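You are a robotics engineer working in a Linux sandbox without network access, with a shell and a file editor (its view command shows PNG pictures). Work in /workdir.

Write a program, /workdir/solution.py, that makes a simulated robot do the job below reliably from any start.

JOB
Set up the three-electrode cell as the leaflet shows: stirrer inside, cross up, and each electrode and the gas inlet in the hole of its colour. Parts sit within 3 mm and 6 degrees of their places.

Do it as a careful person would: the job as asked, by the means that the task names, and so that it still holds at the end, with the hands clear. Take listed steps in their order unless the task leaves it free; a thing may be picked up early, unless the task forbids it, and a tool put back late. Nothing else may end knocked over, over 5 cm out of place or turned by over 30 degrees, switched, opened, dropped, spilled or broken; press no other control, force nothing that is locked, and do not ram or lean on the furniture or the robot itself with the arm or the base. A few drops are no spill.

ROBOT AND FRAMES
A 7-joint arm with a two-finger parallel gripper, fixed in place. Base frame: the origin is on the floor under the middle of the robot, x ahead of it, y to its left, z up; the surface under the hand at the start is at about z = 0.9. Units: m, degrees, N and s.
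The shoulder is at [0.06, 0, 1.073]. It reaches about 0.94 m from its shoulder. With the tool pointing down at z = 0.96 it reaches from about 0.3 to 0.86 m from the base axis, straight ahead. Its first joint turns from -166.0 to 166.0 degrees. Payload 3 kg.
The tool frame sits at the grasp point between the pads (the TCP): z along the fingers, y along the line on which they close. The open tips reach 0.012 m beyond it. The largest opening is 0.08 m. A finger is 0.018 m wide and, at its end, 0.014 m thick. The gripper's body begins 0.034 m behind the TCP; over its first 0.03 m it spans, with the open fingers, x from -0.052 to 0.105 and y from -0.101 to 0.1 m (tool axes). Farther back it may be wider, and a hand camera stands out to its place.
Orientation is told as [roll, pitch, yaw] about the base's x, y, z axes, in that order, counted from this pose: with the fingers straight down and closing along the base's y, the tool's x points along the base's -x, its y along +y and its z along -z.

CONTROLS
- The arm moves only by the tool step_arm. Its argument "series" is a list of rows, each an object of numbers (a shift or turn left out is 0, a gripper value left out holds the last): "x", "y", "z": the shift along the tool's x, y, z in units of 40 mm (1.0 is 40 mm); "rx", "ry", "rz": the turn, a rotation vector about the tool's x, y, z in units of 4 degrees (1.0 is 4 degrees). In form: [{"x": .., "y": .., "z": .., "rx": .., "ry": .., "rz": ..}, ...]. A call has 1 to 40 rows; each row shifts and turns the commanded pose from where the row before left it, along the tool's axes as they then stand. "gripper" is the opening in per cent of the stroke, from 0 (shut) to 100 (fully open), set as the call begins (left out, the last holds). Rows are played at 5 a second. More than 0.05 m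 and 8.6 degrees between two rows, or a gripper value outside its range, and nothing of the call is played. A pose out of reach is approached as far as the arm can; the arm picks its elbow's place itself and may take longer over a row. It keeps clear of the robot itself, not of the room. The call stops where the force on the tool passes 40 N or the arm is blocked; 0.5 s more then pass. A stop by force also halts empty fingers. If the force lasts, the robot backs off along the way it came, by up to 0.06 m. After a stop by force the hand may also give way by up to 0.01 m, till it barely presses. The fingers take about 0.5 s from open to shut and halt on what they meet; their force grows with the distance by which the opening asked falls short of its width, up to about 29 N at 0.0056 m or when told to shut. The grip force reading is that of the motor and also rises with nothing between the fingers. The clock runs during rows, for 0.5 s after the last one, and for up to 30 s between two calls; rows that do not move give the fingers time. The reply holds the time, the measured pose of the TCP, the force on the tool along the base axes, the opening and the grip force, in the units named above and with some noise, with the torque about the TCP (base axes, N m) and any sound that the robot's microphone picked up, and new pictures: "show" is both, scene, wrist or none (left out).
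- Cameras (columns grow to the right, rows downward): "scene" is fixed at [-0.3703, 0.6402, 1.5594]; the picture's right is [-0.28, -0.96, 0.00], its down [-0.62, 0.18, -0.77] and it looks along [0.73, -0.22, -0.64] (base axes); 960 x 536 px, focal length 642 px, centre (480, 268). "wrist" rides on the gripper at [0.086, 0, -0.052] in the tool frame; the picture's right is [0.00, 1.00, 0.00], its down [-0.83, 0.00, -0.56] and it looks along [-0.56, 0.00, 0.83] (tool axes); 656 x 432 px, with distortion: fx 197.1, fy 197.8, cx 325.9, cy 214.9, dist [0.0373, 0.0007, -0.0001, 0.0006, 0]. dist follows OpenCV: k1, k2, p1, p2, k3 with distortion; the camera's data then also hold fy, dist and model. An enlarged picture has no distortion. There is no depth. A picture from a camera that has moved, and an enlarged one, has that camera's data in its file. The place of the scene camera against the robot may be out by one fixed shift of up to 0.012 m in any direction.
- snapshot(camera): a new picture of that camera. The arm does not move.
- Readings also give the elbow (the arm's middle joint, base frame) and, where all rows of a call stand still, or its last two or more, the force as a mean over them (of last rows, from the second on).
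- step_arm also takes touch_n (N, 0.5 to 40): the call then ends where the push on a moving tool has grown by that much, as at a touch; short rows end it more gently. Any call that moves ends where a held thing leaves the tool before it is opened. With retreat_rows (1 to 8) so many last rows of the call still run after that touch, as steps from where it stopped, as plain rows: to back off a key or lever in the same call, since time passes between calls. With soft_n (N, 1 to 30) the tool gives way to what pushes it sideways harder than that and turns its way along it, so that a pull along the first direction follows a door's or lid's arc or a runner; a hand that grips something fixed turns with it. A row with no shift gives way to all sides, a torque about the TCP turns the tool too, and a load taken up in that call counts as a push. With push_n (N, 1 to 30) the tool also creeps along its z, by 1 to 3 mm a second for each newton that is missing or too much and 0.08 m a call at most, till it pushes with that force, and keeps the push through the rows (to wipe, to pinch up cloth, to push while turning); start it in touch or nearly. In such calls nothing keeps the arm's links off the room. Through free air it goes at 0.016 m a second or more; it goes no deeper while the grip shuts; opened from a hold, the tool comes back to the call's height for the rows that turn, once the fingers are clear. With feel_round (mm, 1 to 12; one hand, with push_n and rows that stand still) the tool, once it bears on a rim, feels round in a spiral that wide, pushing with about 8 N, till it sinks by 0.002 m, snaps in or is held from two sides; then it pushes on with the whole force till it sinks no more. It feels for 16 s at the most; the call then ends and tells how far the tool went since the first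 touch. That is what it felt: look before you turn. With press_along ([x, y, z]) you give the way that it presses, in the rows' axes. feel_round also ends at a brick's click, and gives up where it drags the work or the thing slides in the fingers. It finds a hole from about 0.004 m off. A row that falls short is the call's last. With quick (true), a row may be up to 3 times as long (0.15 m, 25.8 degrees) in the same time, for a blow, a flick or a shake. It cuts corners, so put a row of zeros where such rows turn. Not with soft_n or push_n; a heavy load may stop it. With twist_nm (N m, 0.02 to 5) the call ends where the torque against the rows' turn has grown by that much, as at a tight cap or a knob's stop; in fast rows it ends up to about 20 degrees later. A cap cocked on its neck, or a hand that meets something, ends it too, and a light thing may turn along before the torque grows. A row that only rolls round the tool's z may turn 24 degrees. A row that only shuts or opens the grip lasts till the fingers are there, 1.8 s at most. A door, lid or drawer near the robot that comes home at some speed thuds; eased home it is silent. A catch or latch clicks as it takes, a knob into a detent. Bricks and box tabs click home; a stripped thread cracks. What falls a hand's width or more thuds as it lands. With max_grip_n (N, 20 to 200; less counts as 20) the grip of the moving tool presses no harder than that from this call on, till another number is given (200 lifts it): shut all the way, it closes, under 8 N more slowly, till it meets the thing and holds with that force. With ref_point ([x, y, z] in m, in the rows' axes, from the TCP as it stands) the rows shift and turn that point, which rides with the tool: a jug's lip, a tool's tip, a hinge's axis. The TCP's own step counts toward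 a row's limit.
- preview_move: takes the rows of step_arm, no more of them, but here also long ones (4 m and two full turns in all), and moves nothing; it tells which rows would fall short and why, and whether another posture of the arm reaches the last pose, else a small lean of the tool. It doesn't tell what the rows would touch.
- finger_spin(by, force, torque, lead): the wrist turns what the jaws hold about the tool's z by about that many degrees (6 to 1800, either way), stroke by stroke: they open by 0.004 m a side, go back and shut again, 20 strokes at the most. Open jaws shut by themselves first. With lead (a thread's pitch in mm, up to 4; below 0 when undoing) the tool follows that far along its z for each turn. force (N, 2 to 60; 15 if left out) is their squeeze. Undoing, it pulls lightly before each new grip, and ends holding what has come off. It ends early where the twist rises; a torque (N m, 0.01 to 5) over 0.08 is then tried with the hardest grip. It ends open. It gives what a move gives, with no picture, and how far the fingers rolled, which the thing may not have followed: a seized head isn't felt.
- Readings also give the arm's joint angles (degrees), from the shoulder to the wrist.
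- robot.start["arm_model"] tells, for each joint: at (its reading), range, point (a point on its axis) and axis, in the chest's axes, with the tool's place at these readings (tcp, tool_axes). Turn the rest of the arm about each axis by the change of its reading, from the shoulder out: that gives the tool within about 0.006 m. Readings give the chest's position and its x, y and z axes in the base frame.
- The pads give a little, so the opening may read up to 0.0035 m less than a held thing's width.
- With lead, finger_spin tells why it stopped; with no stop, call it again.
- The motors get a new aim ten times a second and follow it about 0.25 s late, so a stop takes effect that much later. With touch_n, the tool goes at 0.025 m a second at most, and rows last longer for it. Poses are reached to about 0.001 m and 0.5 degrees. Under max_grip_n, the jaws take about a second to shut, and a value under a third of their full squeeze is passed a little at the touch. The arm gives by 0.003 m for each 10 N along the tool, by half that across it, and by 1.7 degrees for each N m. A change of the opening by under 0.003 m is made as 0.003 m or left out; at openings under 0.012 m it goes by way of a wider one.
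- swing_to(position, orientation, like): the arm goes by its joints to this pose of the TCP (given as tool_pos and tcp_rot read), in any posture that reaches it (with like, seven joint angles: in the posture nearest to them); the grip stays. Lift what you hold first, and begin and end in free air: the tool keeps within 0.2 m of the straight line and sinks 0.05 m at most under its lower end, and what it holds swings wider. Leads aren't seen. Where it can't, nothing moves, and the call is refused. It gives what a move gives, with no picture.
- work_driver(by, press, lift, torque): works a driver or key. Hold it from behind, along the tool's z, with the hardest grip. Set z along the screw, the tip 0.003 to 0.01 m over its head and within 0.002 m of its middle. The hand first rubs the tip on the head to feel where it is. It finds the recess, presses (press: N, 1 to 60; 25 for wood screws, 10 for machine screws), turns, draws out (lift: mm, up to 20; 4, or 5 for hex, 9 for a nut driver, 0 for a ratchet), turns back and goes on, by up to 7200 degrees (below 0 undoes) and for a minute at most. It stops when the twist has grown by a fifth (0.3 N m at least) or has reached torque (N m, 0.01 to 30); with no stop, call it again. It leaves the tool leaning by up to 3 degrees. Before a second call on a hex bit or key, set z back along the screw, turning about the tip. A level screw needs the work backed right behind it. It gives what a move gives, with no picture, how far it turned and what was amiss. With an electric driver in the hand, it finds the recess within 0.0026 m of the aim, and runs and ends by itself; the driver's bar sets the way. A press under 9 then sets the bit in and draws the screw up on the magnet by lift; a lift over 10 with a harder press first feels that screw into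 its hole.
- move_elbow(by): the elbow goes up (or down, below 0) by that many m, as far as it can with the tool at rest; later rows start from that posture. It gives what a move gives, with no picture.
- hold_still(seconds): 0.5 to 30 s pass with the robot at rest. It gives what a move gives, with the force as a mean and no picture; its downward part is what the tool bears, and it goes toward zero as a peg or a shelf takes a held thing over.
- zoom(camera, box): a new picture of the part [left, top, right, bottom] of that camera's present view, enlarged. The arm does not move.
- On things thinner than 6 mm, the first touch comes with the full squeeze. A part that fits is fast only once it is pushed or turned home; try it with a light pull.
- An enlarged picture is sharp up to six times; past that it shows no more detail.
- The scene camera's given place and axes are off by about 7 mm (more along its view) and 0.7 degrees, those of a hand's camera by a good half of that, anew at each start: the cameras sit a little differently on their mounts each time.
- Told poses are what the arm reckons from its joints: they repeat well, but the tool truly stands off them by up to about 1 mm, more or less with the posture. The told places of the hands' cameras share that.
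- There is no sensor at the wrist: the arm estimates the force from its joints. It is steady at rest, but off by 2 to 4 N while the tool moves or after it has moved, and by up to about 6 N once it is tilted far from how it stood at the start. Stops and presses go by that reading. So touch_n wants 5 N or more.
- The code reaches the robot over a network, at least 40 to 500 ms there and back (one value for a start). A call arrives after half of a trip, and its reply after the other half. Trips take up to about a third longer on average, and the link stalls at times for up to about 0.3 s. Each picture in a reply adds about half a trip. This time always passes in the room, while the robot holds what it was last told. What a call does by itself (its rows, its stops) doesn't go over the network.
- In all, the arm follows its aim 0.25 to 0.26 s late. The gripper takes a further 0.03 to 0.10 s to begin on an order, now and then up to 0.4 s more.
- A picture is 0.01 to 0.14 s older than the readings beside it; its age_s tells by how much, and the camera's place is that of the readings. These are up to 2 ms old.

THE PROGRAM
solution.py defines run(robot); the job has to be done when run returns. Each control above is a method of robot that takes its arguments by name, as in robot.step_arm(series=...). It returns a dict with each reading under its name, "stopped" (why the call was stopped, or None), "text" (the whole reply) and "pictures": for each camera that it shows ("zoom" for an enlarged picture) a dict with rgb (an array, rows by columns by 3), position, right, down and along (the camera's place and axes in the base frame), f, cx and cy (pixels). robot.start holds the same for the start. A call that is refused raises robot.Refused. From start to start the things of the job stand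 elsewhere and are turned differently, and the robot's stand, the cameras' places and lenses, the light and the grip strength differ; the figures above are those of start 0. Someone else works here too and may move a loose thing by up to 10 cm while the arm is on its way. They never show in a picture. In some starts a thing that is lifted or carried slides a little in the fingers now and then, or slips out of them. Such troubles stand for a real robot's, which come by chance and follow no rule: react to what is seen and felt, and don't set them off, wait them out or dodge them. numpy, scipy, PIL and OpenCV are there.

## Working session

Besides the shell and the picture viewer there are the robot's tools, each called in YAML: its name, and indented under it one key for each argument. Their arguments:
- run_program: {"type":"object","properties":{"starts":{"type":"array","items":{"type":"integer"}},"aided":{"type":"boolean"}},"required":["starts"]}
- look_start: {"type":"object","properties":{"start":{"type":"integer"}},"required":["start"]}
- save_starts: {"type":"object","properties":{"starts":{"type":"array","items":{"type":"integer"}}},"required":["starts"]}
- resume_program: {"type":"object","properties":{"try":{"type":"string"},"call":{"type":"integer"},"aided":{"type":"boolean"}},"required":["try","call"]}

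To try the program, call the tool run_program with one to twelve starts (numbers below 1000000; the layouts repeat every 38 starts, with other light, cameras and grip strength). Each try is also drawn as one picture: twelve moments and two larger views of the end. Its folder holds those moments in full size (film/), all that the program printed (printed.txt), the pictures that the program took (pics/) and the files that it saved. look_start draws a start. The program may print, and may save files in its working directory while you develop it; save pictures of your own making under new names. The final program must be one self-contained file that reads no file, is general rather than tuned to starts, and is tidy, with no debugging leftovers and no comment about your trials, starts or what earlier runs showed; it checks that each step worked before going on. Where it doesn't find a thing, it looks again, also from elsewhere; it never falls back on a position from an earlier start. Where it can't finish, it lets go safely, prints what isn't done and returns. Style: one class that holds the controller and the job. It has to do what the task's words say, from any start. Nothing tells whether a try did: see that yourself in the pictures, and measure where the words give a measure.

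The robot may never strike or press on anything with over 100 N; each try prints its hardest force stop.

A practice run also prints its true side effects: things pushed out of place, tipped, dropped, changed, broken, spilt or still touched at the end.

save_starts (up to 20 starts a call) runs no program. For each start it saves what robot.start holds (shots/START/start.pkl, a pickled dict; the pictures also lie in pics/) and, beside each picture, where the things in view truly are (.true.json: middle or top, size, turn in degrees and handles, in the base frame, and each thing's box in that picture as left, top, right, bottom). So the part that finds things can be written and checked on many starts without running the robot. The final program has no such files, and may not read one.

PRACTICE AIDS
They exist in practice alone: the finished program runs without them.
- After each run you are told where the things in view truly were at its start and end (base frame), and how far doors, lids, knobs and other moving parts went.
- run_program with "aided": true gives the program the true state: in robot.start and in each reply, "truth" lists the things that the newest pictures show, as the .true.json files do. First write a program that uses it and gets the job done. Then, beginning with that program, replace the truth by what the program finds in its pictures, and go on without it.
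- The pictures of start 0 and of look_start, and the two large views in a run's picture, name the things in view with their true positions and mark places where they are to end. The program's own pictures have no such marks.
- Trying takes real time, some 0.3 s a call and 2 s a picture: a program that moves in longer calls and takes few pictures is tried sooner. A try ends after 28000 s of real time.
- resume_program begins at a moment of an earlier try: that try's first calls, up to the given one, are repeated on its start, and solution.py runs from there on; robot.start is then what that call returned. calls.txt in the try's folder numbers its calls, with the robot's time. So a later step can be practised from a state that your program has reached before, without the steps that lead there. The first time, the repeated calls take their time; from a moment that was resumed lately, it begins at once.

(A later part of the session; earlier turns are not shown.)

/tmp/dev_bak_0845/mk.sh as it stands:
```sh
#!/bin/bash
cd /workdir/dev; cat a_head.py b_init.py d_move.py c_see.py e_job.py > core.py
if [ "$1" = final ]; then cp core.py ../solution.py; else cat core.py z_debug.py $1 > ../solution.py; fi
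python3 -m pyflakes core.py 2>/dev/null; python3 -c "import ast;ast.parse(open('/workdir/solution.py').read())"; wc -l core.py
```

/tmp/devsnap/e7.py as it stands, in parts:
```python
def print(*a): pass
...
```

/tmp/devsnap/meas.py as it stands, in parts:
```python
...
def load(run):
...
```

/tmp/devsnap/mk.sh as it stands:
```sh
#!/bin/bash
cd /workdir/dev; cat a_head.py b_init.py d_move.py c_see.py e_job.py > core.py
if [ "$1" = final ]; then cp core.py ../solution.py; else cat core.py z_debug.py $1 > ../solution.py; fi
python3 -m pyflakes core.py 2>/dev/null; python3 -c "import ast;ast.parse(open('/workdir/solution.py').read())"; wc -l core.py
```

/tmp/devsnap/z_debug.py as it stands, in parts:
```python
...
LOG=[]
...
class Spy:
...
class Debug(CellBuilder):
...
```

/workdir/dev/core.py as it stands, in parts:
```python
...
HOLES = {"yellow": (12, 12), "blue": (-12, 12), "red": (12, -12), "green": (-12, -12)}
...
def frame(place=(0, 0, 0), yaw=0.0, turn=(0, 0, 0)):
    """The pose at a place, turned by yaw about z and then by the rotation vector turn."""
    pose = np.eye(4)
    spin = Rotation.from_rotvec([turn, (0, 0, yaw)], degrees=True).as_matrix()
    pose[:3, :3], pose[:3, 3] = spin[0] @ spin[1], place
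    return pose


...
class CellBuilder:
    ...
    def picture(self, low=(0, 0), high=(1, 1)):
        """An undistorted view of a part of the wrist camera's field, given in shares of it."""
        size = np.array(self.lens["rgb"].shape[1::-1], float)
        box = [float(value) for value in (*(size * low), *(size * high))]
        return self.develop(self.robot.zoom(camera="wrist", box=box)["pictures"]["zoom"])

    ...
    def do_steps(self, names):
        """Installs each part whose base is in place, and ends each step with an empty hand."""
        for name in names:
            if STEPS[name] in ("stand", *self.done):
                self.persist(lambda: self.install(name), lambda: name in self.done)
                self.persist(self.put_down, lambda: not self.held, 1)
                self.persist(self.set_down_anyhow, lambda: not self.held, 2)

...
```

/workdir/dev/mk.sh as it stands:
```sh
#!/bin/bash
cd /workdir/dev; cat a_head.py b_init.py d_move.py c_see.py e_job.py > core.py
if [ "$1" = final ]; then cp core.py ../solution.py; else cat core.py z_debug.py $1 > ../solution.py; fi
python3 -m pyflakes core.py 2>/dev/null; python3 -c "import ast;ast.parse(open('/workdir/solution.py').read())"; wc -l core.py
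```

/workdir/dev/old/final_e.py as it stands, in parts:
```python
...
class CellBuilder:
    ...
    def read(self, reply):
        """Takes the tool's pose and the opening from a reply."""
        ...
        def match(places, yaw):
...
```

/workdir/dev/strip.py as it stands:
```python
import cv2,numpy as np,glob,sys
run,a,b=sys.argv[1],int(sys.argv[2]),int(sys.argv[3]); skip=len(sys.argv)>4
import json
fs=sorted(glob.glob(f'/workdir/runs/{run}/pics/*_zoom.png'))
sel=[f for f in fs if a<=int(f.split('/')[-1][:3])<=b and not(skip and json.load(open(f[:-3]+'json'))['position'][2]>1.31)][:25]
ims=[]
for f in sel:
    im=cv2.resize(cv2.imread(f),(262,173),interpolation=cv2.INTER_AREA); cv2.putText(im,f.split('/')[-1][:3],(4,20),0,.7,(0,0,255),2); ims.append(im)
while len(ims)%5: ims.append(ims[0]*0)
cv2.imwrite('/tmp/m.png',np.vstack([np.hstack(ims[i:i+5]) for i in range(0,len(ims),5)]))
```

run_program:
  starts: [626,627,628,629,630,633,635,637,639,640,641,642]

```text
start 626: the program ran to its end; ended at 499 s after 278 calls; force stops 0; side effects: none; picture: runs/075_start626/film.png
truly, at the start (base frame, m): cell stand middle [0.275, 0.441, 0.957], turned 149.0 degrees; glass cell middle [0.34, 0.616, 0.93], turned 121.0 degrees; stirrer disc middle [0.084, 0.754, 0.907], turned 110.0 degrees; cell lid middle [0.13, 0.489, 0.909], turned -30.0 degrees; reference electrode middle [0.45, 0.507, 0.953], turned -60.0 degrees; working electrode middle [0.47, 0.473, 0.953], turned -60.0 degrees; gas inlet middle [0.49, 0.438, 0.954], turned -60.0 degrees; counter electrode middle [0.509, 0.403, 0.953], turned -60.0 degrees; electrode holder middle [0.48, 0.455, 0.93], turned -60.0 degrees; lid rest middle [0.172, 0.695, 0.903], turned -45.0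 degrees
truly, at the end (base frame, m): cell stand middle [0.273, 0.44, 0.957], turned 149.0 degrees; glass cell middle [0.276, 0.447, 0.96], turned 133.0 degrees; stirrer disc middle [0.276, 0.447, 0.94], turned -120.0 degrees; cell lid middle [0.269, 0.434, 0.992], turned 149.0 degrees; reference electrode middle [0.281, 0.43, 0.995], turned -161.0 degrees; working electrode middle [0.293, 0.451, 0.995], turned -106.0 degrees; gas inlet middle [0.26, 0.443, 0.996], turned -65.0 degrees; counter electrode middle [0.272, 0.463, 0.995], turned -41.0 degrees; electrode holder middle [0.479, 0.455, 0.93], turned -60.0 degrees; electrode cell leaflet middle [0.564, 0.614, 1.033], turned -44.0 degrees; lid rest middle [0.172, 0.695, 0.903], turned -45.0 degrees
Trouble: the glass slipped out of the fingers.
Trouble: the lid does not sit in its place.
The cell is set up.

start 627: the program ran to its end; ended at 411 s after 273 calls; force stops 0; side effects: none; picture: runs/075_start627/film.png
truly, at the start (base frame, m): cell stand middle [0.427, 0.494, 0.957], turned 40.0 degrees; glass cell middle [0.303, 0.616, 0.93], turned -60.0 degrees; stirrer disc middle [0.315, 0.407, 0.907], turned 91.0 degrees; cell lid middle [0.207, 0.529, 0.909], turned 97.0 degrees; reference electrode middle [0.477, 0.345, 0.953], turned -44.0 degrees; working electrode middle [0.506, 0.317, 0.953], turned -44.0 degrees; gas inlet middle [0.535, 0.289, 0.954], turned -44.0 degrees; counter electrode middle [0.563, 0.261, 0.953], turned -44.0 degrees; lid rest middle [0.243, 0.695, 0.903], turned -45.0 degrees
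truly, at the end (base frame, m): cell stand middle [0.427, 0.494, 0.957], turned 40.0 degrees; glass cell middle [0.431, 0.489, 0.96], turned -160.0 degrees; stirrer disc middle [0.431, 0.489, 0.94], turned 40.0 degrees; cell lid middle [0.422, 0.5, 0.992], turned 40.0 degrees; reference electrode middle [0.415, 0.49, 0.995], turned 6.0 degrees; working electrode middle [0.431, 0.472, 0.995], turned -16.0 degrees; gas inlet middle [0.433, 0.505, 0.996], turned 67.0 degrees; counter electrode middle [0.449, 0.487, 0.995], turned 60.0 degrees; electrode holder middle [0.52, 0.303, 0.93], turned -44.0 degrees; electrode cell leaflet middle [0.632, 0.619, 1.033], turned -48.0 degrees
Trouble: the working electrode slipped out of the fingers.
The cell is set up.

start 628: the program ran to its end; ended at 397 s after 252 calls; force stops 0; side effects: none; picture: runs/075_start628/film.png
truly, at the start (base frame, m): cell stand middle [0.25, 0.402, 0.957], turned 175.0 degrees; glass cell middle [0.183, 0.616, 0.93], turned 58.0 degrees; stirrer disc middle [0.003, 0.594, 0.907], turned 109.0 degrees; cell lid middle [0.129, 0.509, 0.909], turned 97.0 degrees; reference electrode middle [0.35, 0.509, 0.953], turned -45.0 degrees; working electrode middle [0.378, 0.481, 0.953], turned -45.0 degrees; gas inlet middle [0.406, 0.453, 0.954], turned -45.0 degrees; counter electrode middle [0.434, 0.425, 0.953], turned -45.0 degrees; electrode holder middle [0.392, 0.467, 0.93], turned -45.0 degrees; electrode cell leaflet middle [0.471, 0.665, 1.033], turned -59.0 degrees; lid rest middle [0.101, 0.766, 0.903], turned -45.0 degrees
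truly, at the end (base frame, m): cell stand middle [0.25, 0.402, 0.957], turned 175.0 degrees; glass cell middle [0.25, 0.409, 0.96], turned 53.0 degrees; stirrer disc middle [0.25, 0.409, 0.94], turned -95.0 degrees; cell lid middle [0.248, 0.394, 0.992], turned 176.0 degrees; reference electrode middle [0.261, 0.396, 0.995], turned -140.0 degrees; working electrode middle [0.262, 0.42, 0.995], turned -75.0 degrees; gas inlet middle [0.237, 0.398, 0.996], turned -79.0 degrees; counter electrode middle [0.238, 0.422, 0.995], turned -9.0 degrees; electrode holder middle [0.392, 0.467, 0.93], turned -45.0 degrees; electrode cell leaflet middle [0.471, 0.665, 1.033], turned -59.0 degrees
The cell is set up.

start 629: the program ran to its end; ended at 615 s after 360 calls; force stops 1, the hardest at 40 N; side effects: none; picture: runs/075_start629/film.png
truly, at the start (base frame, m): cell stand middle [0.416, 0.329, 0.957], turned 34.0 degrees; glass cell middle [0.136, 0.538, 0.93], turned 76.0 degrees; stirrer disc middle [0.319, 0.654, 0.907], turned 152.0 degrees; cell lid middle [0.344, 0.531, 0.909], turned 141.0 degrees; reference electrode middle [0.542, 0.416, 0.953], turned -40.0 degrees; working electrode middle [0.572, 0.39, 0.953], turned -40.0 degrees; gas inlet middle [0.603, 0.365, 0.954], turned -40.0 degrees; counter electrode middle [0.633, 0.339, 0.953], turned -40.0 degrees; electrode holder middle [0.587, 0.378, 0.93], turned -40.0 degrees
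truly, at the end (base frame, m): cell stand middle [0.416, 0.329, 0.957], turned 34.0 degrees; glass cell middle [0.42, 0.323, 0.96], turned -40.0 degrees; stirrer disc middle [0.42, 0.323, 0.94], turned -145.0 degrees; cell lid middle [0.412, 0.336, 0.992], turned 34.0 degrees; reference electrode middle [0.404, 0.327, 0.995], turned 4.0 degrees; working electrode middle [0.417, 0.307, 0.995], turned -11.0 degrees; gas inlet middle [0.424, 0.341, 0.996], turned 68.0 degrees; counter electrode middle [0.438, 0.32, 0.995], turned 49.0 degrees; electrode holder middle [0.587, 0.377, 0.93], turned -40.0 degrees; electrode cell leaflet middle [0.548, 0.66, 1.033], turned -44.0 degrees
Trouble: the stirrer slipped out of the fingers.
Trouble: the stirrer slipped out of the fingers.
Trouble: the lid slipped out of the fingers.
The cell is set up.

start 630: the program ran to its end; ended at 384 s after 270 calls; force stops 0; side effects: none; picture: runs/075_start630/film.png
truly, at the start (base frame, m): cell stand middle [0.302, 0.502, 0.957], turned 25.0 degrees; glass cell middle [0.417, 0.302, 0.93], turned 30.0 degrees; stirrer disc middle [0.399, 0.428, 0.907], turned 168.0 degrees; cell lid middle [0.393, 0.806, 0.912], turned -64.0 degrees; reference electrode middle [0.469, 0.455, 0.953], turned -44.0 degrees; working electrode middle [0.498, 0.427, 0.953], turned -44.0 degrees; gas inlet middle [0.526, 0.4, 0.954], turned -44.0 degrees; counter electrode middle [0.555, 0.372, 0.953], turned -44.0 degrees
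truly, at the end (base frame, m): cell stand middle [0.302, 0.502, 0.957], turned 25.0 degrees; glass cell middle [0.306, 0.495, 0.96], turned 56.0 degrees; stirrer disc middle [0.306, 0.496, 0.94], turned 116.0 degrees; cell lid middle [0.3, 0.509, 0.992], turned 26.0 degrees; reference electrode middle [0.291, 0.501, 0.995], turned -118.0 degrees; working electrode middle [0.301, 0.48, 0.995], turned -23.0 degrees; gas inlet middle [0.312, 0.512, 0.996], turned -63.0 degrees; counter electrode middle [0.323, 0.49, 0.995], turned 27.0 degrees; electrode holder middle [0.512, 0.413, 0.93], turned -44.0 degrees; lid rest middle [0.356, 0.715, 0.903], turned -33.0 degrees; electrode cell leaflet middle [0.636, 0.534, 1.033], turned -46.0 degrees
The cell is set up.

start 633: the program ran to its end; ended at 388 s after 243 calls; force stops 0; side effects: none; picture: runs/075_start633/film.png
truly, at the start (base frame, m): cell stand middle [0.541, 0.535, 0.957], turned 130.0 degrees; glass cell middle [0.384, 0.428, 0.93], turned -11.0 degrees; stirrer disc middle [0.352, 0.633, 0.907], turned 36.0 degrees; cell lid middle [0.307, 0.72, 0.915], turned -105.0 degrees; reference electrode middle [0.641, 0.389, 0.953], turned -52.0 degrees; working electrode middle [0.665, 0.358, 0.953], turned -52.0 degrees; gas inlet middle [0.69, 0.326, 0.954], turned -52.0 degrees; counter electrode middle [0.715, 0.295, 0.953], turned -52.0 degrees; electrode holder middle [0.678, 0.342, 0.93], turned -52.0 degrees
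truly, at the end (base frame, m): cell stand middle [0.541, 0.535, 0.957], turned 130.0 degrees; glass cell middle [0.546, 0.539, 0.96], turned -1.0 degrees; stirrer disc middle [0.545, 0.54, 0.94], turned 130.0 degrees; cell lid middle [0.534, 0.53, 0.992], turned 131.0 degrees; reference electrode middle [0.544, 0.523, 0.995], turned 100.0 degrees; working electrode middle [0.562, 0.539, 0.995], turned -97.0 degrees; gas inlet middle [0.528, 0.541, 0.996], turned 38.0 degrees; counter electrode middle [0.547, 0.557, 0.995], turned -41.0 degrees; electrode holder middle [0.678, 0.342, 0.93], turned -52.0 degrees
The cell is set up.

start 635: the program ran to its end; ended at 386 s after 245 calls; force stops 0; side effects: none; picture: runs/075_start635/film.png
truly, at the start (base frame, m): cell stand middle [0.281, 0.632, 0.957], turned 49.0 degrees; glass cell middle [0.351, 0.421, 0.93], turned 64.0 degrees; stirrer disc middle [0.319, 0.501, 0.907], turned -172.0 degrees; cell lid middle [0.081, 0.735, 0.915], turned 7.0 degrees; reference electrode middle [0.505, 0.462, 0.953], turned -60.0 degrees; working electrode middle [0.525, 0.428, 0.953], turned -60.0 degrees; gas inlet middle [0.545, 0.393, 0.954], turned -60.0 degrees; counter electrode middle [0.565, 0.358, 0.953], turned -60.0 degrees; electrode holder middle [0.535, 0.41, 0.93], turned -60.0 degrees
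truly, at the end (base frame, m): cell stand middle [0.281, 0.632, 0.957], turned 49.0 degrees; glass cell middle [0.286, 0.627, 0.96], turned -18.0 degrees; stirrer disc middle [0.287, 0.627, 0.94], turned 138.0 degrees; cell lid middle [0.276, 0.636, 0.992], turned 50.0 degrees; reference electrode middle [0.27, 0.625, 0.995], turned 95.0 degrees; working electrode middle [0.289, 0.61, 0.995], turned -15.0 degrees; gas inlet middle [0.285, 0.644, 0.996], turned -35.0 degrees; counter electrode middle [0.304, 0.628, 0.995], turned 40.0 degrees; electrode cell leaflet middle [0.549, 0.69, 1.033], turned -40.0 degrees; lid rest middle [0.119, 0.75, 0.903], turned -65.0 degrees
The cell is set up.

start 637: the program ran to its end; ended at 955 s after 496 calls; force stops 0; side effects: none; picture: runs/075_start637/film.png
truly, at the start (base frame, m): cell stand middle [0.422, 0.525, 0.957], turned 79.0 degrees; glass cell middle [0.265, 0.674, 0.93], turned -81.0 degrees; stirrer disc middle [0.156, 0.569, 0.907], turned -158.0 degrees; cell lid middle [0.161, 0.757, 0.915], turned 171.0 degrees; reference electrode middle [0.534, 0.374, 0.953], turned -8.0 degrees; working electrode middle [0.574, 0.369, 0.953], turned -8.0 degrees; gas inlet middle [0.613, 0.364, 0.954], turned -8.0 degrees; counter electrode middle [0.653, 0.358, 0.953], turned -8.0 degrees; lid rest middle [0.23, 0.782, 0.903], turned -45.0 degrees
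truly, at the end (base frame, m): cell stand middle [0.422, 0.525, 0.957], turned 80.0 degrees; glass cell middle [0.429, 0.523, 0.96], turned -142.0 degrees; stirrer disc middle [0.428, 0.522, 0.94], turned 169.0 degrees; cell lid middle [0.414, 0.525, 0.992], turned 79.0 degrees; reference electrode middle [0.414, 0.513, 0.995], turned 47.0 degrees; working electrode middle [0.497, 0.62, 0.906], turned -162.0 degrees; gas inlet middle [0.419, 0.536, 0.996], turned 21.0 degrees; counter electrode middle [0.442, 0.532, 0.995], turned -54.0 degrees; electrode holder middle [0.593, 0.366, 0.93], turned -8.0 degrees; electrode cell leaflet middle [0.523, 0.758, 1.033], turned -46.0 degrees
Trouble: the working electrode slipped out of the fingers.
Trouble: there is no room to grip the working electrode.
Trouble: there is no room to grip the working electrode.
Trouble: there is no room to grip the working electrode.
Trouble: there is no room to grip the working electrode.
Trouble: there is no room to grip the working electrode.
Trouble: there is no room to grip the working electrode.
Not in place: working electrode.

start 639: the program ran to its end; ended at 489 s after 284 calls; force stops 0; side effects: none; picture: runs/075_start639/film.png
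truly, at the start (base frame, m): cell stand middle [0.36, 0.533, 0.957], turned 17.0 degrees; glass cell middle [0.318, 0.687, 0.93], turned -123.0 degrees; stirrer disc middle [0.233, 0.701, 0.907], turned 129.0 degrees; cell lid middle [0.112, 0.743, 0.915], turned -158.0 degrees; reference electrode middle [0.464, 0.392, 0.953], turned -13.0 degrees; working electrode middle [0.503, 0.384, 0.953], turned -13.0 degrees; gas inlet middle [0.542, 0.375, 0.954], turned -13.0 degrees; counter electrode middle [0.581, 0.366, 0.953], turned -13.0 degrees; electrode holder middle [0.523, 0.379, 0.93], turned -13.0 degrees
truly, at the end (base frame, m): cell stand middle [0.36, 0.533, 0.957], turned 17.0 degrees; glass cell middle [0.362, 0.526, 0.96], turned -65.0 degrees; stirrer disc middle [0.36, 0.527, 0.94], turned -165.0 degrees; cell lid middle [0.357, 0.54, 0.992], turned 16.0 degrees; reference electrode middle [0.346, 0.534, 0.995], turned -13.0 degrees; working electrode middle [0.353, 0.511, 0.995], turned -1.0 degrees; gas inlet middle [0.369, 0.54, 0.996], turned 48.0 degrees; counter electrode middle [0.376, 0.517, 0.995], turned 49.0 degrees; electrode holder middle [0.523, 0.379, 0.93], turned -13.0 degrees; electrode cell leaflet middle [0.536, 0.749, 1.033], turned -45.0 degrees
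Trouble: the glass slipped out of the fingers.
Trouble: the lid slipped out of the fingers.
The cell is set up.

start 640: the program ran to its end; ended at 413 s after 260 calls; force stops 0; side effects: none; picture: runs/075_start640/film.png
truly, at the start (base frame, m): cell stand middle [0.427, 0.391, 0.957], turned -51.0 degrees; glass cell middle [0.281, 0.314, 0.93], turned -88.0 degrees; stirrer disc middle [0.256, 0.759, 0.907], turned 93.0 degrees; cell lid middle [0.169, 0.491, 0.909], turned -159.0 degrees; reference electrode middle [0.439, 0.208, 0.953], turned -36.0 degrees; working electrode middle [0.472, 0.184, 0.953], turned -36.0 degrees; gas inlet middle [0.504, 0.16, 0.954], turned -36.0 degrees; counter electrode middle [0.536, 0.136, 0.953], turned -36.0 degrees; electrode holder middle [0.488, 0.172, 0.93], turned -36.0 degrees
truly, at the end (base frame, m): cell stand middle [0.427, 0.391, 0.957], turned -51.0 degrees; glass cell middle [0.422, 0.387, 0.96], turned 42.0 degrees; stirrer disc middle [0.422, 0.387, 0.94], turned 129.0 degrees; cell lid middle [0.433, 0.396, 0.992], turned -51.0 degrees; reference electrode middle [0.423, 0.404, 0.995], turned 113.0 degrees; working electrode middle [0.404, 0.389, 0.995], turned -72.0 degrees; gas inlet middle [0.438, 0.385, 0.996], turned 37.0 degrees; counter electrode middle [0.42, 0.37, 0.995], turned -22.0 degrees; electrode cell leaflet middle [0.617, 0.5, 1.033], turned -44.0 degrees; electrode holder middle [0.488, 0.172, 0.93], turned -36.0 degrees
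The cell is set up.

start 641: the program ran to its end; ended at 454 s after 296 calls; force stops 0; side effects: none; picture: runs/075_start641/film.png
truly, at the start (base frame, m): cell stand middle [0.303, 0.541, 0.957], turned -53.0 degrees; glass cell middle [0.386, 0.652, 0.93], turned 27.0 degrees; stirrer disc middle [0.227, 0.625, 0.907], turned -55.0 degrees; cell lid middle [0.132, 0.699, 0.915], turned 12.0 degrees; reference electrode middle [0.424, 0.442, 0.953], turned -38.0 degrees; working electrode middle [0.455, 0.417, 0.953], turned -38.0 degrees; gas inlet middle [0.486, 0.392, 0.954], turned -38.0 degrees; counter electrode middle [0.518, 0.367, 0.953], turned -38.0 degrees; electrode holder middle [0.471, 0.405, 0.93], turned -38.0 degrees
truly, at the end (base frame, m): cell stand middle [0.303, 0.541, 0.957], turned -53.0 degrees; glass cell middle [0.297, 0.537, 0.96], turned 149.0 degrees; stirrer disc middle [0.297, 0.537, 0.94], turned -142.0 degrees; cell lid middle [0.309, 0.545, 0.992], turned -52.0 degrees; reference electrode middle [0.3, 0.553, 0.995], turned -1.0 degrees; working electrode middle [0.281, 0.539, 0.995], turned 74.0 degrees; gas inlet middle [0.315, 0.534, 0.996], turned -66.0 degrees; counter electrode middle [0.296, 0.52, 0.995], turned -46.0 degrees; electrode holder middle [0.471, 0.405, 0.93], turned -38.0 degrees; electrode cell leaflet middle [0.528, 0.737, 1.033], turned -45.0 degrees; lid rest middle [0.16, 0.742, 0.903], turned -38.0 degrees
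Trouble: the glass is not where it was.
Trouble: the lid slipped out of the fingers.
Trouble: the lid slipped out of the fingers.
The cell is set up.

start 642: the program ran to its end; ended at 472 s after 318 calls; force stops 0; side effects: none; picture: runs/075_start642/film.png
truly, at the start (base frame, m): cell stand middle [0.394, 0.456, 0.957], turned -54.0 degrees; glass cell middle [0.372, 0.664, 0.93], turned -29.0 degrees; stirrer disc middle [0.351, 0.77, 0.907], turned -131.0 degrees; cell lid middle [0.146, 0.733, 0.912], turned -21.0 degrees; reference electrode middle [0.543, 0.355, 0.953], turned -58.0 degrees; working electrode middle [0.564, 0.322, 0.953], turned -58.0 degrees; gas inlet middle [0.586, 0.288, 0.954], turned -58.0 degrees; counter electrode middle [0.607, 0.254, 0.953], turned -58.0 degrees; lid rest middle [0.162, 0.669, 0.903], turned -76.0 degrees
truly, at the end (base frame, m): cell stand middle [0.313, 0.43, 0.957], turned -53.0 degrees; glass cell middle [0.307, 0.426, 0.96], turned 84.0 degrees; stirrer disc middle [0.305, 0.426, 0.94], turned -52.0 degrees; cell lid middle [0.319, 0.435, 0.992], turned -54.0 degrees; reference electrode middle [0.309, 0.444, 0.995], turned -15.0 degrees; working electrode middle [0.29, 0.43, 0.995], turned -106.0 degrees; gas inlet middle [0.323, 0.424, 0.996], turned -71.0 degrees; counter electrode middle [0.304, 0.41, 0.995], turned -46.0 degrees; electrode cell leaflet middle [0.636, 0.646, 1.033], turned -43.0 degrees
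Trouble: the views of the stand do not agree.
Trouble: the reference electrode slipped out of the fingers.
The cell is set up.
```

```bash
cd /workdir/dev; diff old/final_d.py old/final_e.py | grep "^[<>]" | grep -in "gap\|grip(\|gripper\|max_grip" | head; cat ../runs/075_start629/printed.txt; grep -n -i "stop" ../runs/075_start629/calls.txt | head; python3 - <<'E'
import glob,re,collections
d=collections.defaultdict(list)
for f in sorted(glob.glob('/workdir/runs/*/printed.txt')):
    r,s=re.match(r'(\d+)_start(\d+)',f.split('/')[-2]).groups(); t=open(f).read()
    if int(r)>=30 and 'set up' in t or 'Not in place' in t: d[int(s)].append(t.count('slipped'))
print(' '.join(f"{s}:{','.join(map(str,v))}" for s,v in sorted(d.items())))
E
```

```text
162:<                 choice = self.choose_grip(name, place)
164:>                 choice = self.choose_grip(name, frame(spot) if 1 < lean_of(place) < 60 else place)
Trouble: the stirrer slipped out of the fingers.
Trouble: the stirrer slipped out of the fingers.
Trouble: the lid slipped out of the fingers.
The cell is set up.
1:0,0,1 12:0,1,1 19:0,0 20:0 21:0 22:0 23:0 24:0,1 25:0 26:1,2 27:0 28:0 29:0 30:0,0 31:0 32:0 33:0 34:0 35:1 36:0 37:0 38:0 39:0 40:1 41:0 42:0 43:1 44:0 45:0 46:0 47:0,1 48:0 49:2,1 50:0 51:0 52:0 53:0 54:0 55:0 56:0 57:0 59:0 60:1 61:1 62:0 63:1 64:0 65:0 66:0 67:0 68:1 69:0 70:0 71:0 72:0 73:0 74:1 75:0 77:0,0 78:0 79:0 81:0 82:0 85:0,0 96:2 97:0 98:0 100:1 102:0 106:0 108:0 115:0 134:0 140:0 144:0 153:0 200:0,0,0 203:1,0,0,0,1 205:0,0,0 210:0 213:0 216:1,0,0 218:1 220:0,0 222:0 225:0,0,0 229:0,0,1 233:0 237:0,0,0 242:0 252:0,0 258:0 267:0 305:0 343:0 404:0 406:0 410:0 419:0 427:0 433:0 500:0 511:0 522:0 533:0 544:0 555:0 608:0 610:0 611:1,0 612:0 613:0 615:0 616:0 618:0 619:0 621:0 622:0 624:0 626:1 627:1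 628:0 629:3 630:0 633:0 635:0 637:1 639:2 640:0 641:2 642:1 1000:0 1001:0 1002:0 1003:0 1004:0 1005:0 1006:1 1007:0 1008:0 1009:0 1010:1 1011:0 1012:0 1013:0 1014:0 1015:1 1016:0 1017:0 1018:0 1019:1 1020:0 1021:0 1022:0 1023:0 1024:0 1025:0 1026:0 1027:1 1028:1 1029:0 1030:0 1031:0 1032:0 1033:0 1034:0 1041:2 1043:0 1045:0 1046:0 1048:0 1051:0,0 1052:0,0 1053:0 1054:0 1055:1 1056:0 1057:1 1058:0 1059:0
```

View /workdir/runs/075_start637/film.png

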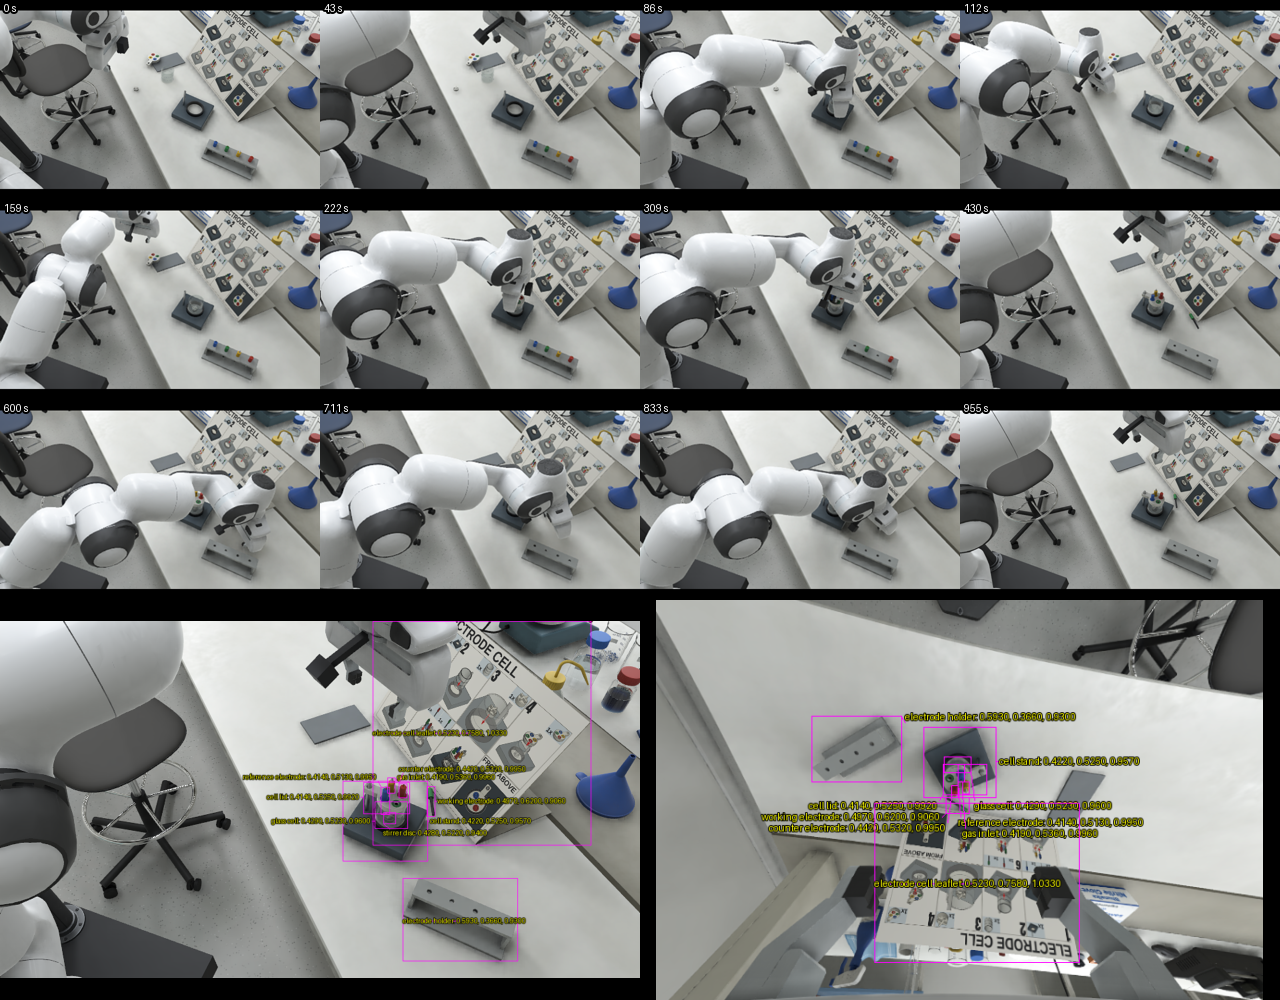

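```bash
cd /workdir/dev; ./mk.sh; cat ../runs/075_start637/printed.txt | uniq -c; awk '$2>330' ../runs/075_start637/calls.txt | head -70 | tr '\n' ';' | sed 's/ s step_arm/A/g; s/ s zoom/Z/g'
```

```text
1568 core.py
      1 Trouble: the working electrode slipped out of the fingers.
      6 Trouble: there is no room to grip the working electrode.
      1 Not in place: working electrode.
220 331.5A;221 333.4A;222 334.8A;223 336.5A;224 336.6Z;225 339.4A;226 343.7A;227 343.9Z;228 344.1Z;229 345.3A;230 346.8A;231 348.1A;232 350.3A;233 354.0A;234 355.5A;235 357.4A;236 360.1A;237 360.2Z;238 362.3A;239 362.4Z;240 362.7Z;241 363.0Z;242 363.2Z;243 366.7A;244 368.5A;245 368.7Z;246 371.1A;247 371.2Z;248 373.1A;249 374.3A;250 376.4A;251 378.1A;252 379.5A;253 381.2A;254 381.4Z;255 384.2A;256 387.2A;257 388.9A;258 391.0A;259 393.5A;260 393.6Z;261 393.9Z;262 394.2Z;263 394.4Z;264 403.7A;265 405.4A;266 405.6Z;267 410.0A;268 410.1Z;269 413.0A;270 416.0A;271 417.9A;272 420.6A;273 422.0A;274 424.1A;275 430.1A;276 430.2Z;277 430.5Z;278 430.7Z;279 431.0Z;280 438.7A;281 440.1A;282 440.3Z;283 445.5A;284 445.6Z;285 448.1A;286 451.2A;287 453.7A;288 461.9A;289 464.6A;
```

run_program:
  starts: [637,629]
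  aided: true

```text
start 637: the program ran to its end; ended at 432 s after 262 calls; force stops 0; side effects: none; picture: runs/076_start637/film.png
truly, at the start (base frame, m): cell stand middle [0.422, 0.525, 0.957], turned 79.0 degrees; glass cell middle [0.265, 0.674, 0.93], turned -81.0 degrees; stirrer disc middle [0.156, 0.569, 0.907], turned -158.0 degrees; cell lid middle [0.161, 0.757, 0.915], turned 171.0 degrees; reference electrode middle [0.534, 0.374, 0.953], turned -8.0 degrees; working electrode middle [0.574, 0.369, 0.953], turned -8.0 degrees; gas inlet middle [0.613, 0.364, 0.954], turned -8.0 degrees; counter electrode middle [0.653, 0.358, 0.953], turned -8.0 degrees; lid rest middle [0.23, 0.782, 0.903], turned -45.0 degrees
truly, at the end (base frame, m): cell stand middle [0.422, 0.525, 0.957], turned 79.0 degrees; glass cell middle [0.429, 0.523, 0.96], turned -137.0 degrees; stirrer disc middle [0.428, 0.524, 0.94], turned 169.0 degrees; cell lid middle [0.415, 0.526, 0.992], turned 79.0 degrees; reference electrode middle [0.415, 0.514, 0.995], turned 51.0 degrees; working electrode middle [0.439, 0.509, 0.995], turned 67.0 degrees; gas inlet middle [0.42, 0.537, 0.996], turned 25.0 degrees; counter electrode middle [0.443, 0.533, 0.995], turned -49.0 degrees; electrode holder middle [0.593, 0.366, 0.93], turned -8.0 degrees; electrode cell leaflet middle [0.523, 0.758, 1.033], turned -46.0 degrees
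Trouble: the glass slipped out of the fingers.
The cell is set up.
cpu 90 t 431 calls 262

start 629: the program ran to its end; ended at 421 s after 264 calls; force stops 0; side effects: none; picture: runs/076_start629/film.png
truly, at the start (base frame, m): cell stand middle [0.416, 0.329, 0.957], turned 34.0 degrees; glass cell middle [0.136, 0.538, 0.93], turned 76.0 degrees; stirrer disc middle [0.319, 0.654, 0.907], turned 152.0 degrees; cell lid middle [0.344, 0.531, 0.909], turned 141.0 degrees; reference electrode middle [0.542, 0.416, 0.953], turned -40.0 degrees; working electrode middle [0.572, 0.39, 0.953], turned -40.0 degrees; gas inlet middle [0.603, 0.365, 0.954], turned -40.0 degrees; counter electrode middle [0.633, 0.339, 0.953], turned -40.0 degrees; electrode holder middle [0.587, 0.378, 0.93], turned -40.0 degrees
truly, at the end (base frame, m): cell stand middle [0.416, 0.329, 0.957], turned 34.0 degrees; glass cell middle [0.42, 0.323, 0.96], turned -40.0 degrees; stirrer disc middle [0.421, 0.323, 0.94], turned 34.0 degrees; cell lid middle [0.412, 0.336, 0.992], turned 35.0 degrees; reference electrode middle [0.404, 0.327, 0.995], turned 4.0 degrees; working electrode middle [0.418, 0.307, 0.995], turned -11.0 degrees; gas inlet middle [0.424, 0.34, 0.996], turned 64.0 degrees; counter electrode middle [0.438, 0.321, 0.995], turned 49.0 degrees; electrode holder middle [0.587, 0.378, 0.93], turned -40.0 degrees; electrode cell leaflet middle [0.548, 0.66, 1.033], turned -44.0 degrees
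Trouble: the stirrer slipped out of the fingers.
The cell is set up.
cpu 44 t 421 calls 264
```

```bash
cd /workdir/dev; ls ../runs/075_start637/pics | grep png | sed -n '70,75p'; python3 strip.py 075_start637 70 140 s; cp /tmp/m.png /tmp/m1.png; ls ../runs/075_start629/pics | grep -c png; python3 strip.py 075_start629 22 85 s; cp /tmp/m.png /tmp/m2.png
```

```text
231_zoom.png
241_zoom.png
243_zoom.png
244_zoom.png
245_zoom.png
246_zoom.png
118
```

View /tmp/m1.png

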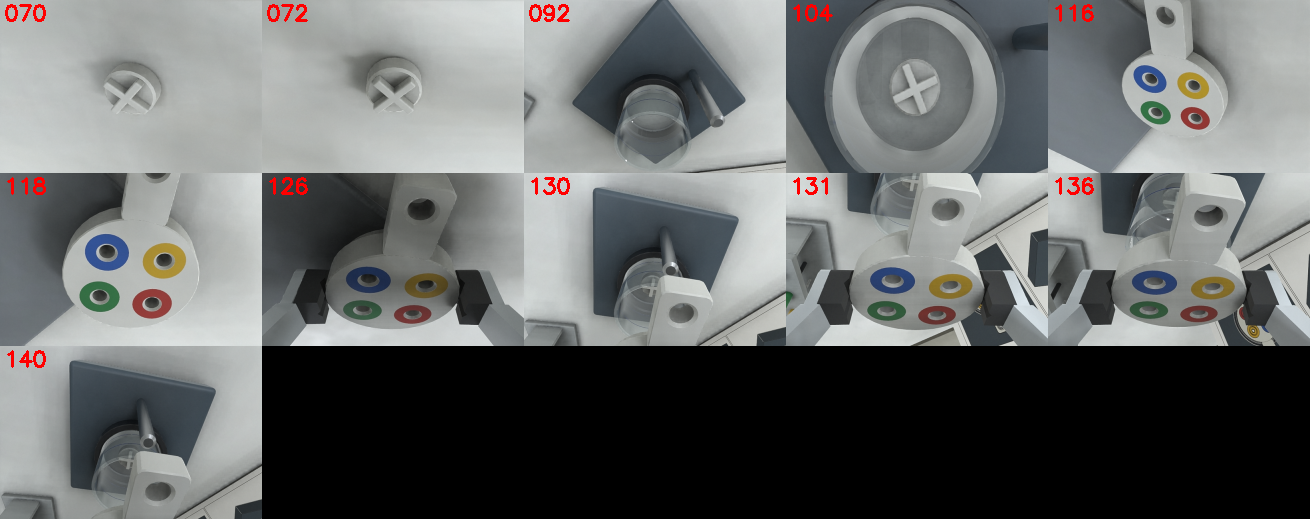

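View /tmp/m2.png

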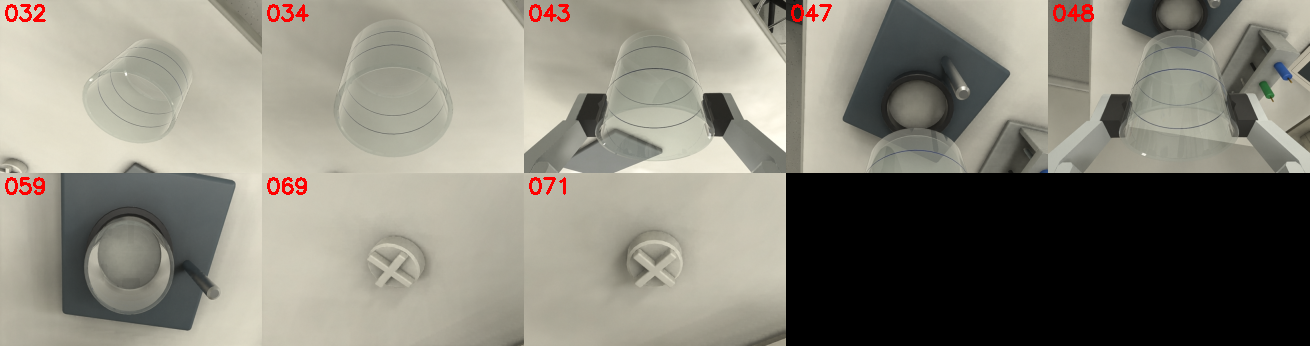

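```bash
cd /workdir/dev; python3 strip.py 075_start637 249 500 s; cp /tmp/m.png /tmp/m1.png; python3 strip.py 075_start629 86 262 s; cp /tmp/m.png /tmp/m2.png
```

```text
(no output)
```

View /tmp/m1.png

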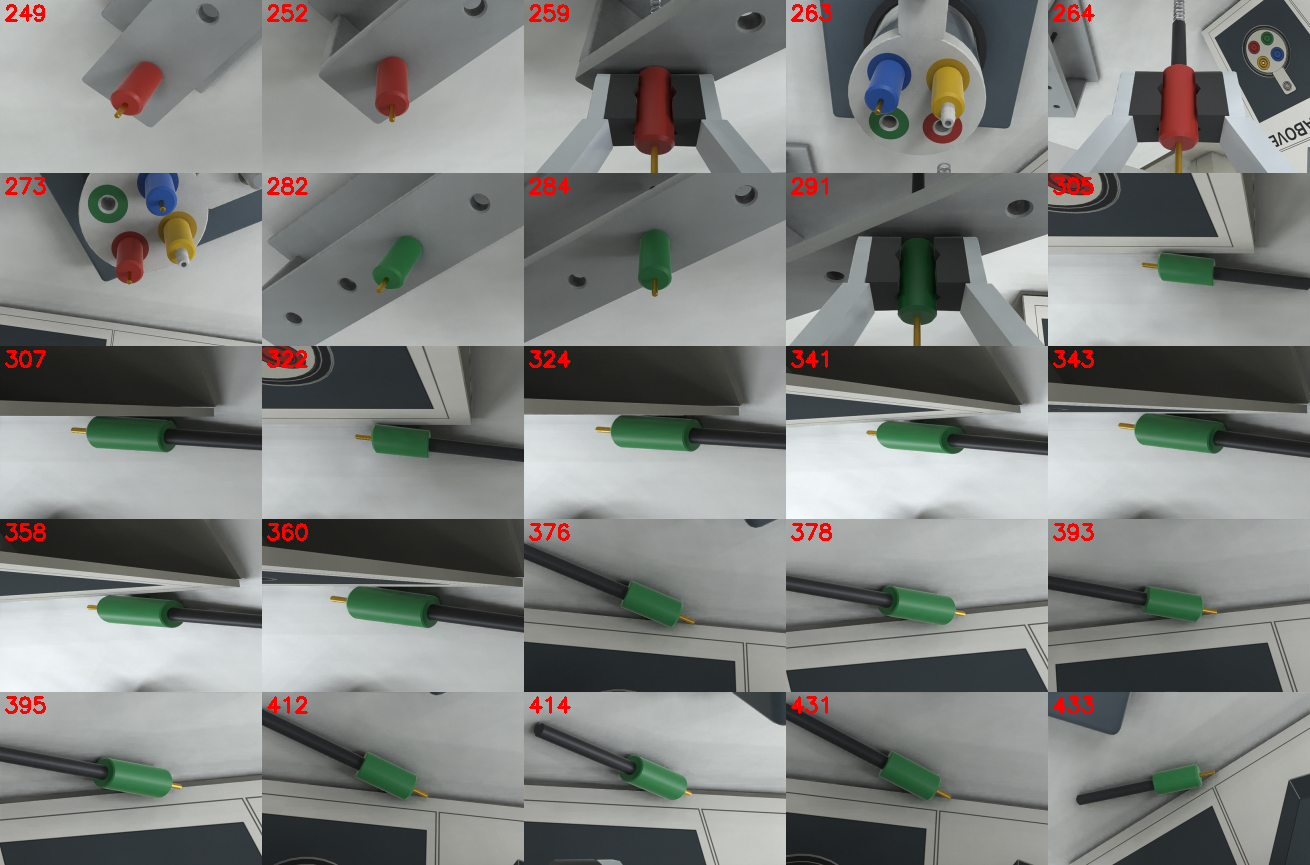

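View /tmp/m2.png

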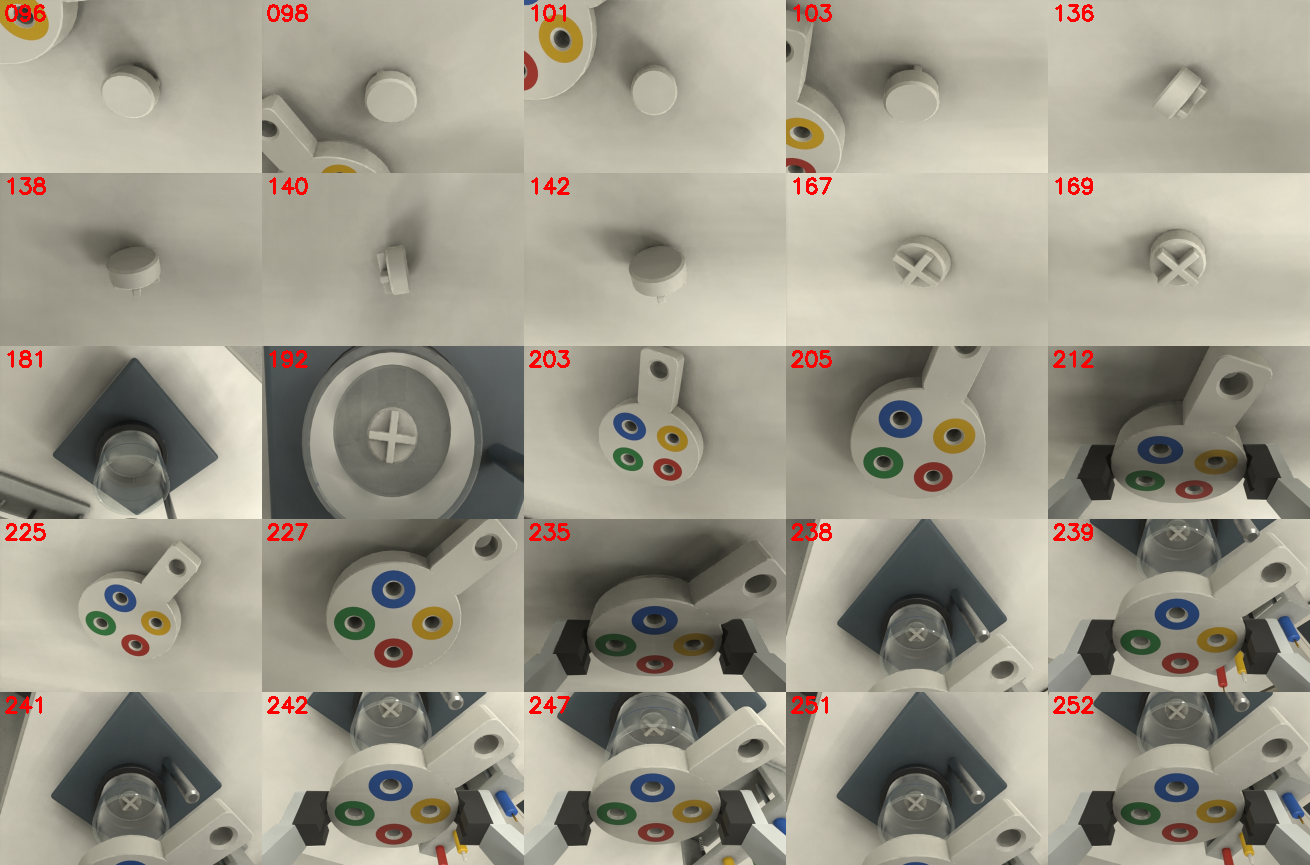

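```bash
cd /workdir/dev; cat > mkresume.py <<'E'
# usage: mkresume.py DEBUGRUN FIRST_STEP  -> x15.py, a hook that takes the state of that run at that step
import sys,pickle,numpy as np
run,step=sys.argv[1:3]; order=['glass','stirrer','lid','yellow','blue','red','green']
v,_=pickle.load(open(f'/workdir/runs/{run}/views.pkl','rb'))
first=next(m for m in v if len(m['poses'])>=9); m=[m for m in v if m['held']==step][0]
done=order[:order.index(step)]
st=dict(mount=m['mount'].tolist(),white=m['white'].tolist(),bench=m['bench'],poses={k:p.tolist() for k,p in m['poses'].items()},feet=[p[:2,3].tolist() for p in first['poses'].values()],slot=first['poses'][step][:3,3].tolist())
open('x15.py','w').write(f'''
ST={st!r}
def run(robot):
    spy=Spy(robot); s0=dict(robot.start); s0['pictures']=dict(robot.snapshot(camera='wrist')['pictures']); spy.start=s0
    c=Debug(spy); t=time.process_time()
    c.mount=np.array(ST['mount']); c.white=np.float32(ST['white']); c.bench=ST['bench']; c.poses={{k:np.array(p) for k,p in ST['poses'].items()}}
    c.feet=[np.array(f) for f in ST['feet']]; c.calibrated=True; c.done={done!r}; c.handled=set({done+[step]!r})
    if {step!r} in HOLES: c.slots[{step!r}]=frame(ST['slot'])
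    try: c.do_steps([{step!r}])
    except Exception: print(traceback.format_exc()[-700:])
    c.picture(); print('done',c.done[-1],'cpu',round(time.process_time()-t),'t',round(spy.t),'calls',spy.n)
    open('log.txt','w').write('\\n'.join(LOG)+'\\n'); pickle.dump((c.views,c.fits),open('views.pkl','wb'))
''')
E
python3 mkresume.py 076_start629 stirrer; ./mk.sh x15.py; awk '$1>=72 && $1<=135' ../runs/075_start629/calls.txt | tr '\n' ';' | sed 's/ s step_arm/A/g; s/ s zoom/Z/g'
```

```text
1568 core.py
72 126.7Z;73 126.8Z;74 127.0Z;75 127.1Z;76 139.2A;77 141.0A;78 141.1Z;79 145.6A;80 145.7Z;81 149.2A;82 149.2Z;83 151.5A;84 151.6Z;85 167.8A;86 169.5A;87 170.7A;88 172.7A;89 174.3A;90 175.7A;91 182.0A;92 183.6A;93 189.8A;94 191.1A;95 197.8A;96 199.0A;97 200.4A;98 201.6A;99 203.6A;100 204.9A;101 206.3A;102 208.3A;103 209.9A;104 211.9A;105 215.0A;106 215.1Z;107 215.3Z;108 215.4Z;109 215.6Z;110 229.6A;111 231.7A;112 231.7Z;113 233.8A;114 234.1Z;115 237.6A;116 237.7Z;117 241.4A;118 241.5Z;119 258.4A;120 260.0A;121 261.2A;122 263.0A;123 264.9A;124 266.3A;125 272.5A;126 274.1A;127 280.3A;128 281.5A;129 283.8A;130 285.4A;131 287.4A;132 290.5A;133 290.6Z;134 290.8Z;135 290.9Z;
```

resume_program:
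  try: "075_start629"
  call: 71
  aided: true

```text
start 629: the program ran to its end; ended at 378 s after 108 calls; force stops 0; side effects: none; picture: runs/077_start629/film.png
truly, at the start (base frame, m): cell stand middle [0.416, 0.329, 0.957], turned 34.0 degrees; glass cell middle [0.136, 0.538, 0.93], turned 76.0 degrees; stirrer disc middle [0.319, 0.654, 0.907], turned 152.0 degrees; cell lid middle [0.344, 0.531, 0.909], turned 141.0 degrees; reference electrode middle [0.542, 0.416, 0.953], turned -40.0 degrees; working electrode middle [0.572, 0.39, 0.953], turned -40.0 degrees; gas inlet middle [0.603, 0.365, 0.954], turned -40.0 degrees; counter electrode middle [0.633, 0.339, 0.953], turned -40.0 degrees; electrode holder middle [0.587, 0.378, 0.93], turned -40.0 degrees
truly, at the end (base frame, m): cell stand middle [0.416, 0.329, 0.957], turned 34.0 degrees; glass cell middle [0.42, 0.324, 0.96], turned -40.0 degrees; stirrer disc middle [0.419, 0.323, 0.941], turned -57.0 degrees; cell lid middle [0.344, 0.531, 0.909], turned 141.0 degrees; reference electrode middle [0.542, 0.416, 0.953], turned -40.0 degrees; working electrode middle [0.572, 0.39, 0.953], turned -40.0 degrees; gas inlet middle [0.603, 0.365, 0.954], turned -40.0 degrees; counter electrode middle [0.633, 0.339, 0.953], turned -40.0 degrees; electrode holder middle [0.587, 0.378, 0.93], turned -40.0 degrees; electrode cell leaflet middle [0.548, 0.66, 1.033], turned -44.0 degrees
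relay stirrer
Trouble: the stirrer slipped out of the fingers.
done stirrer cpu 63 t 378 calls 107
```

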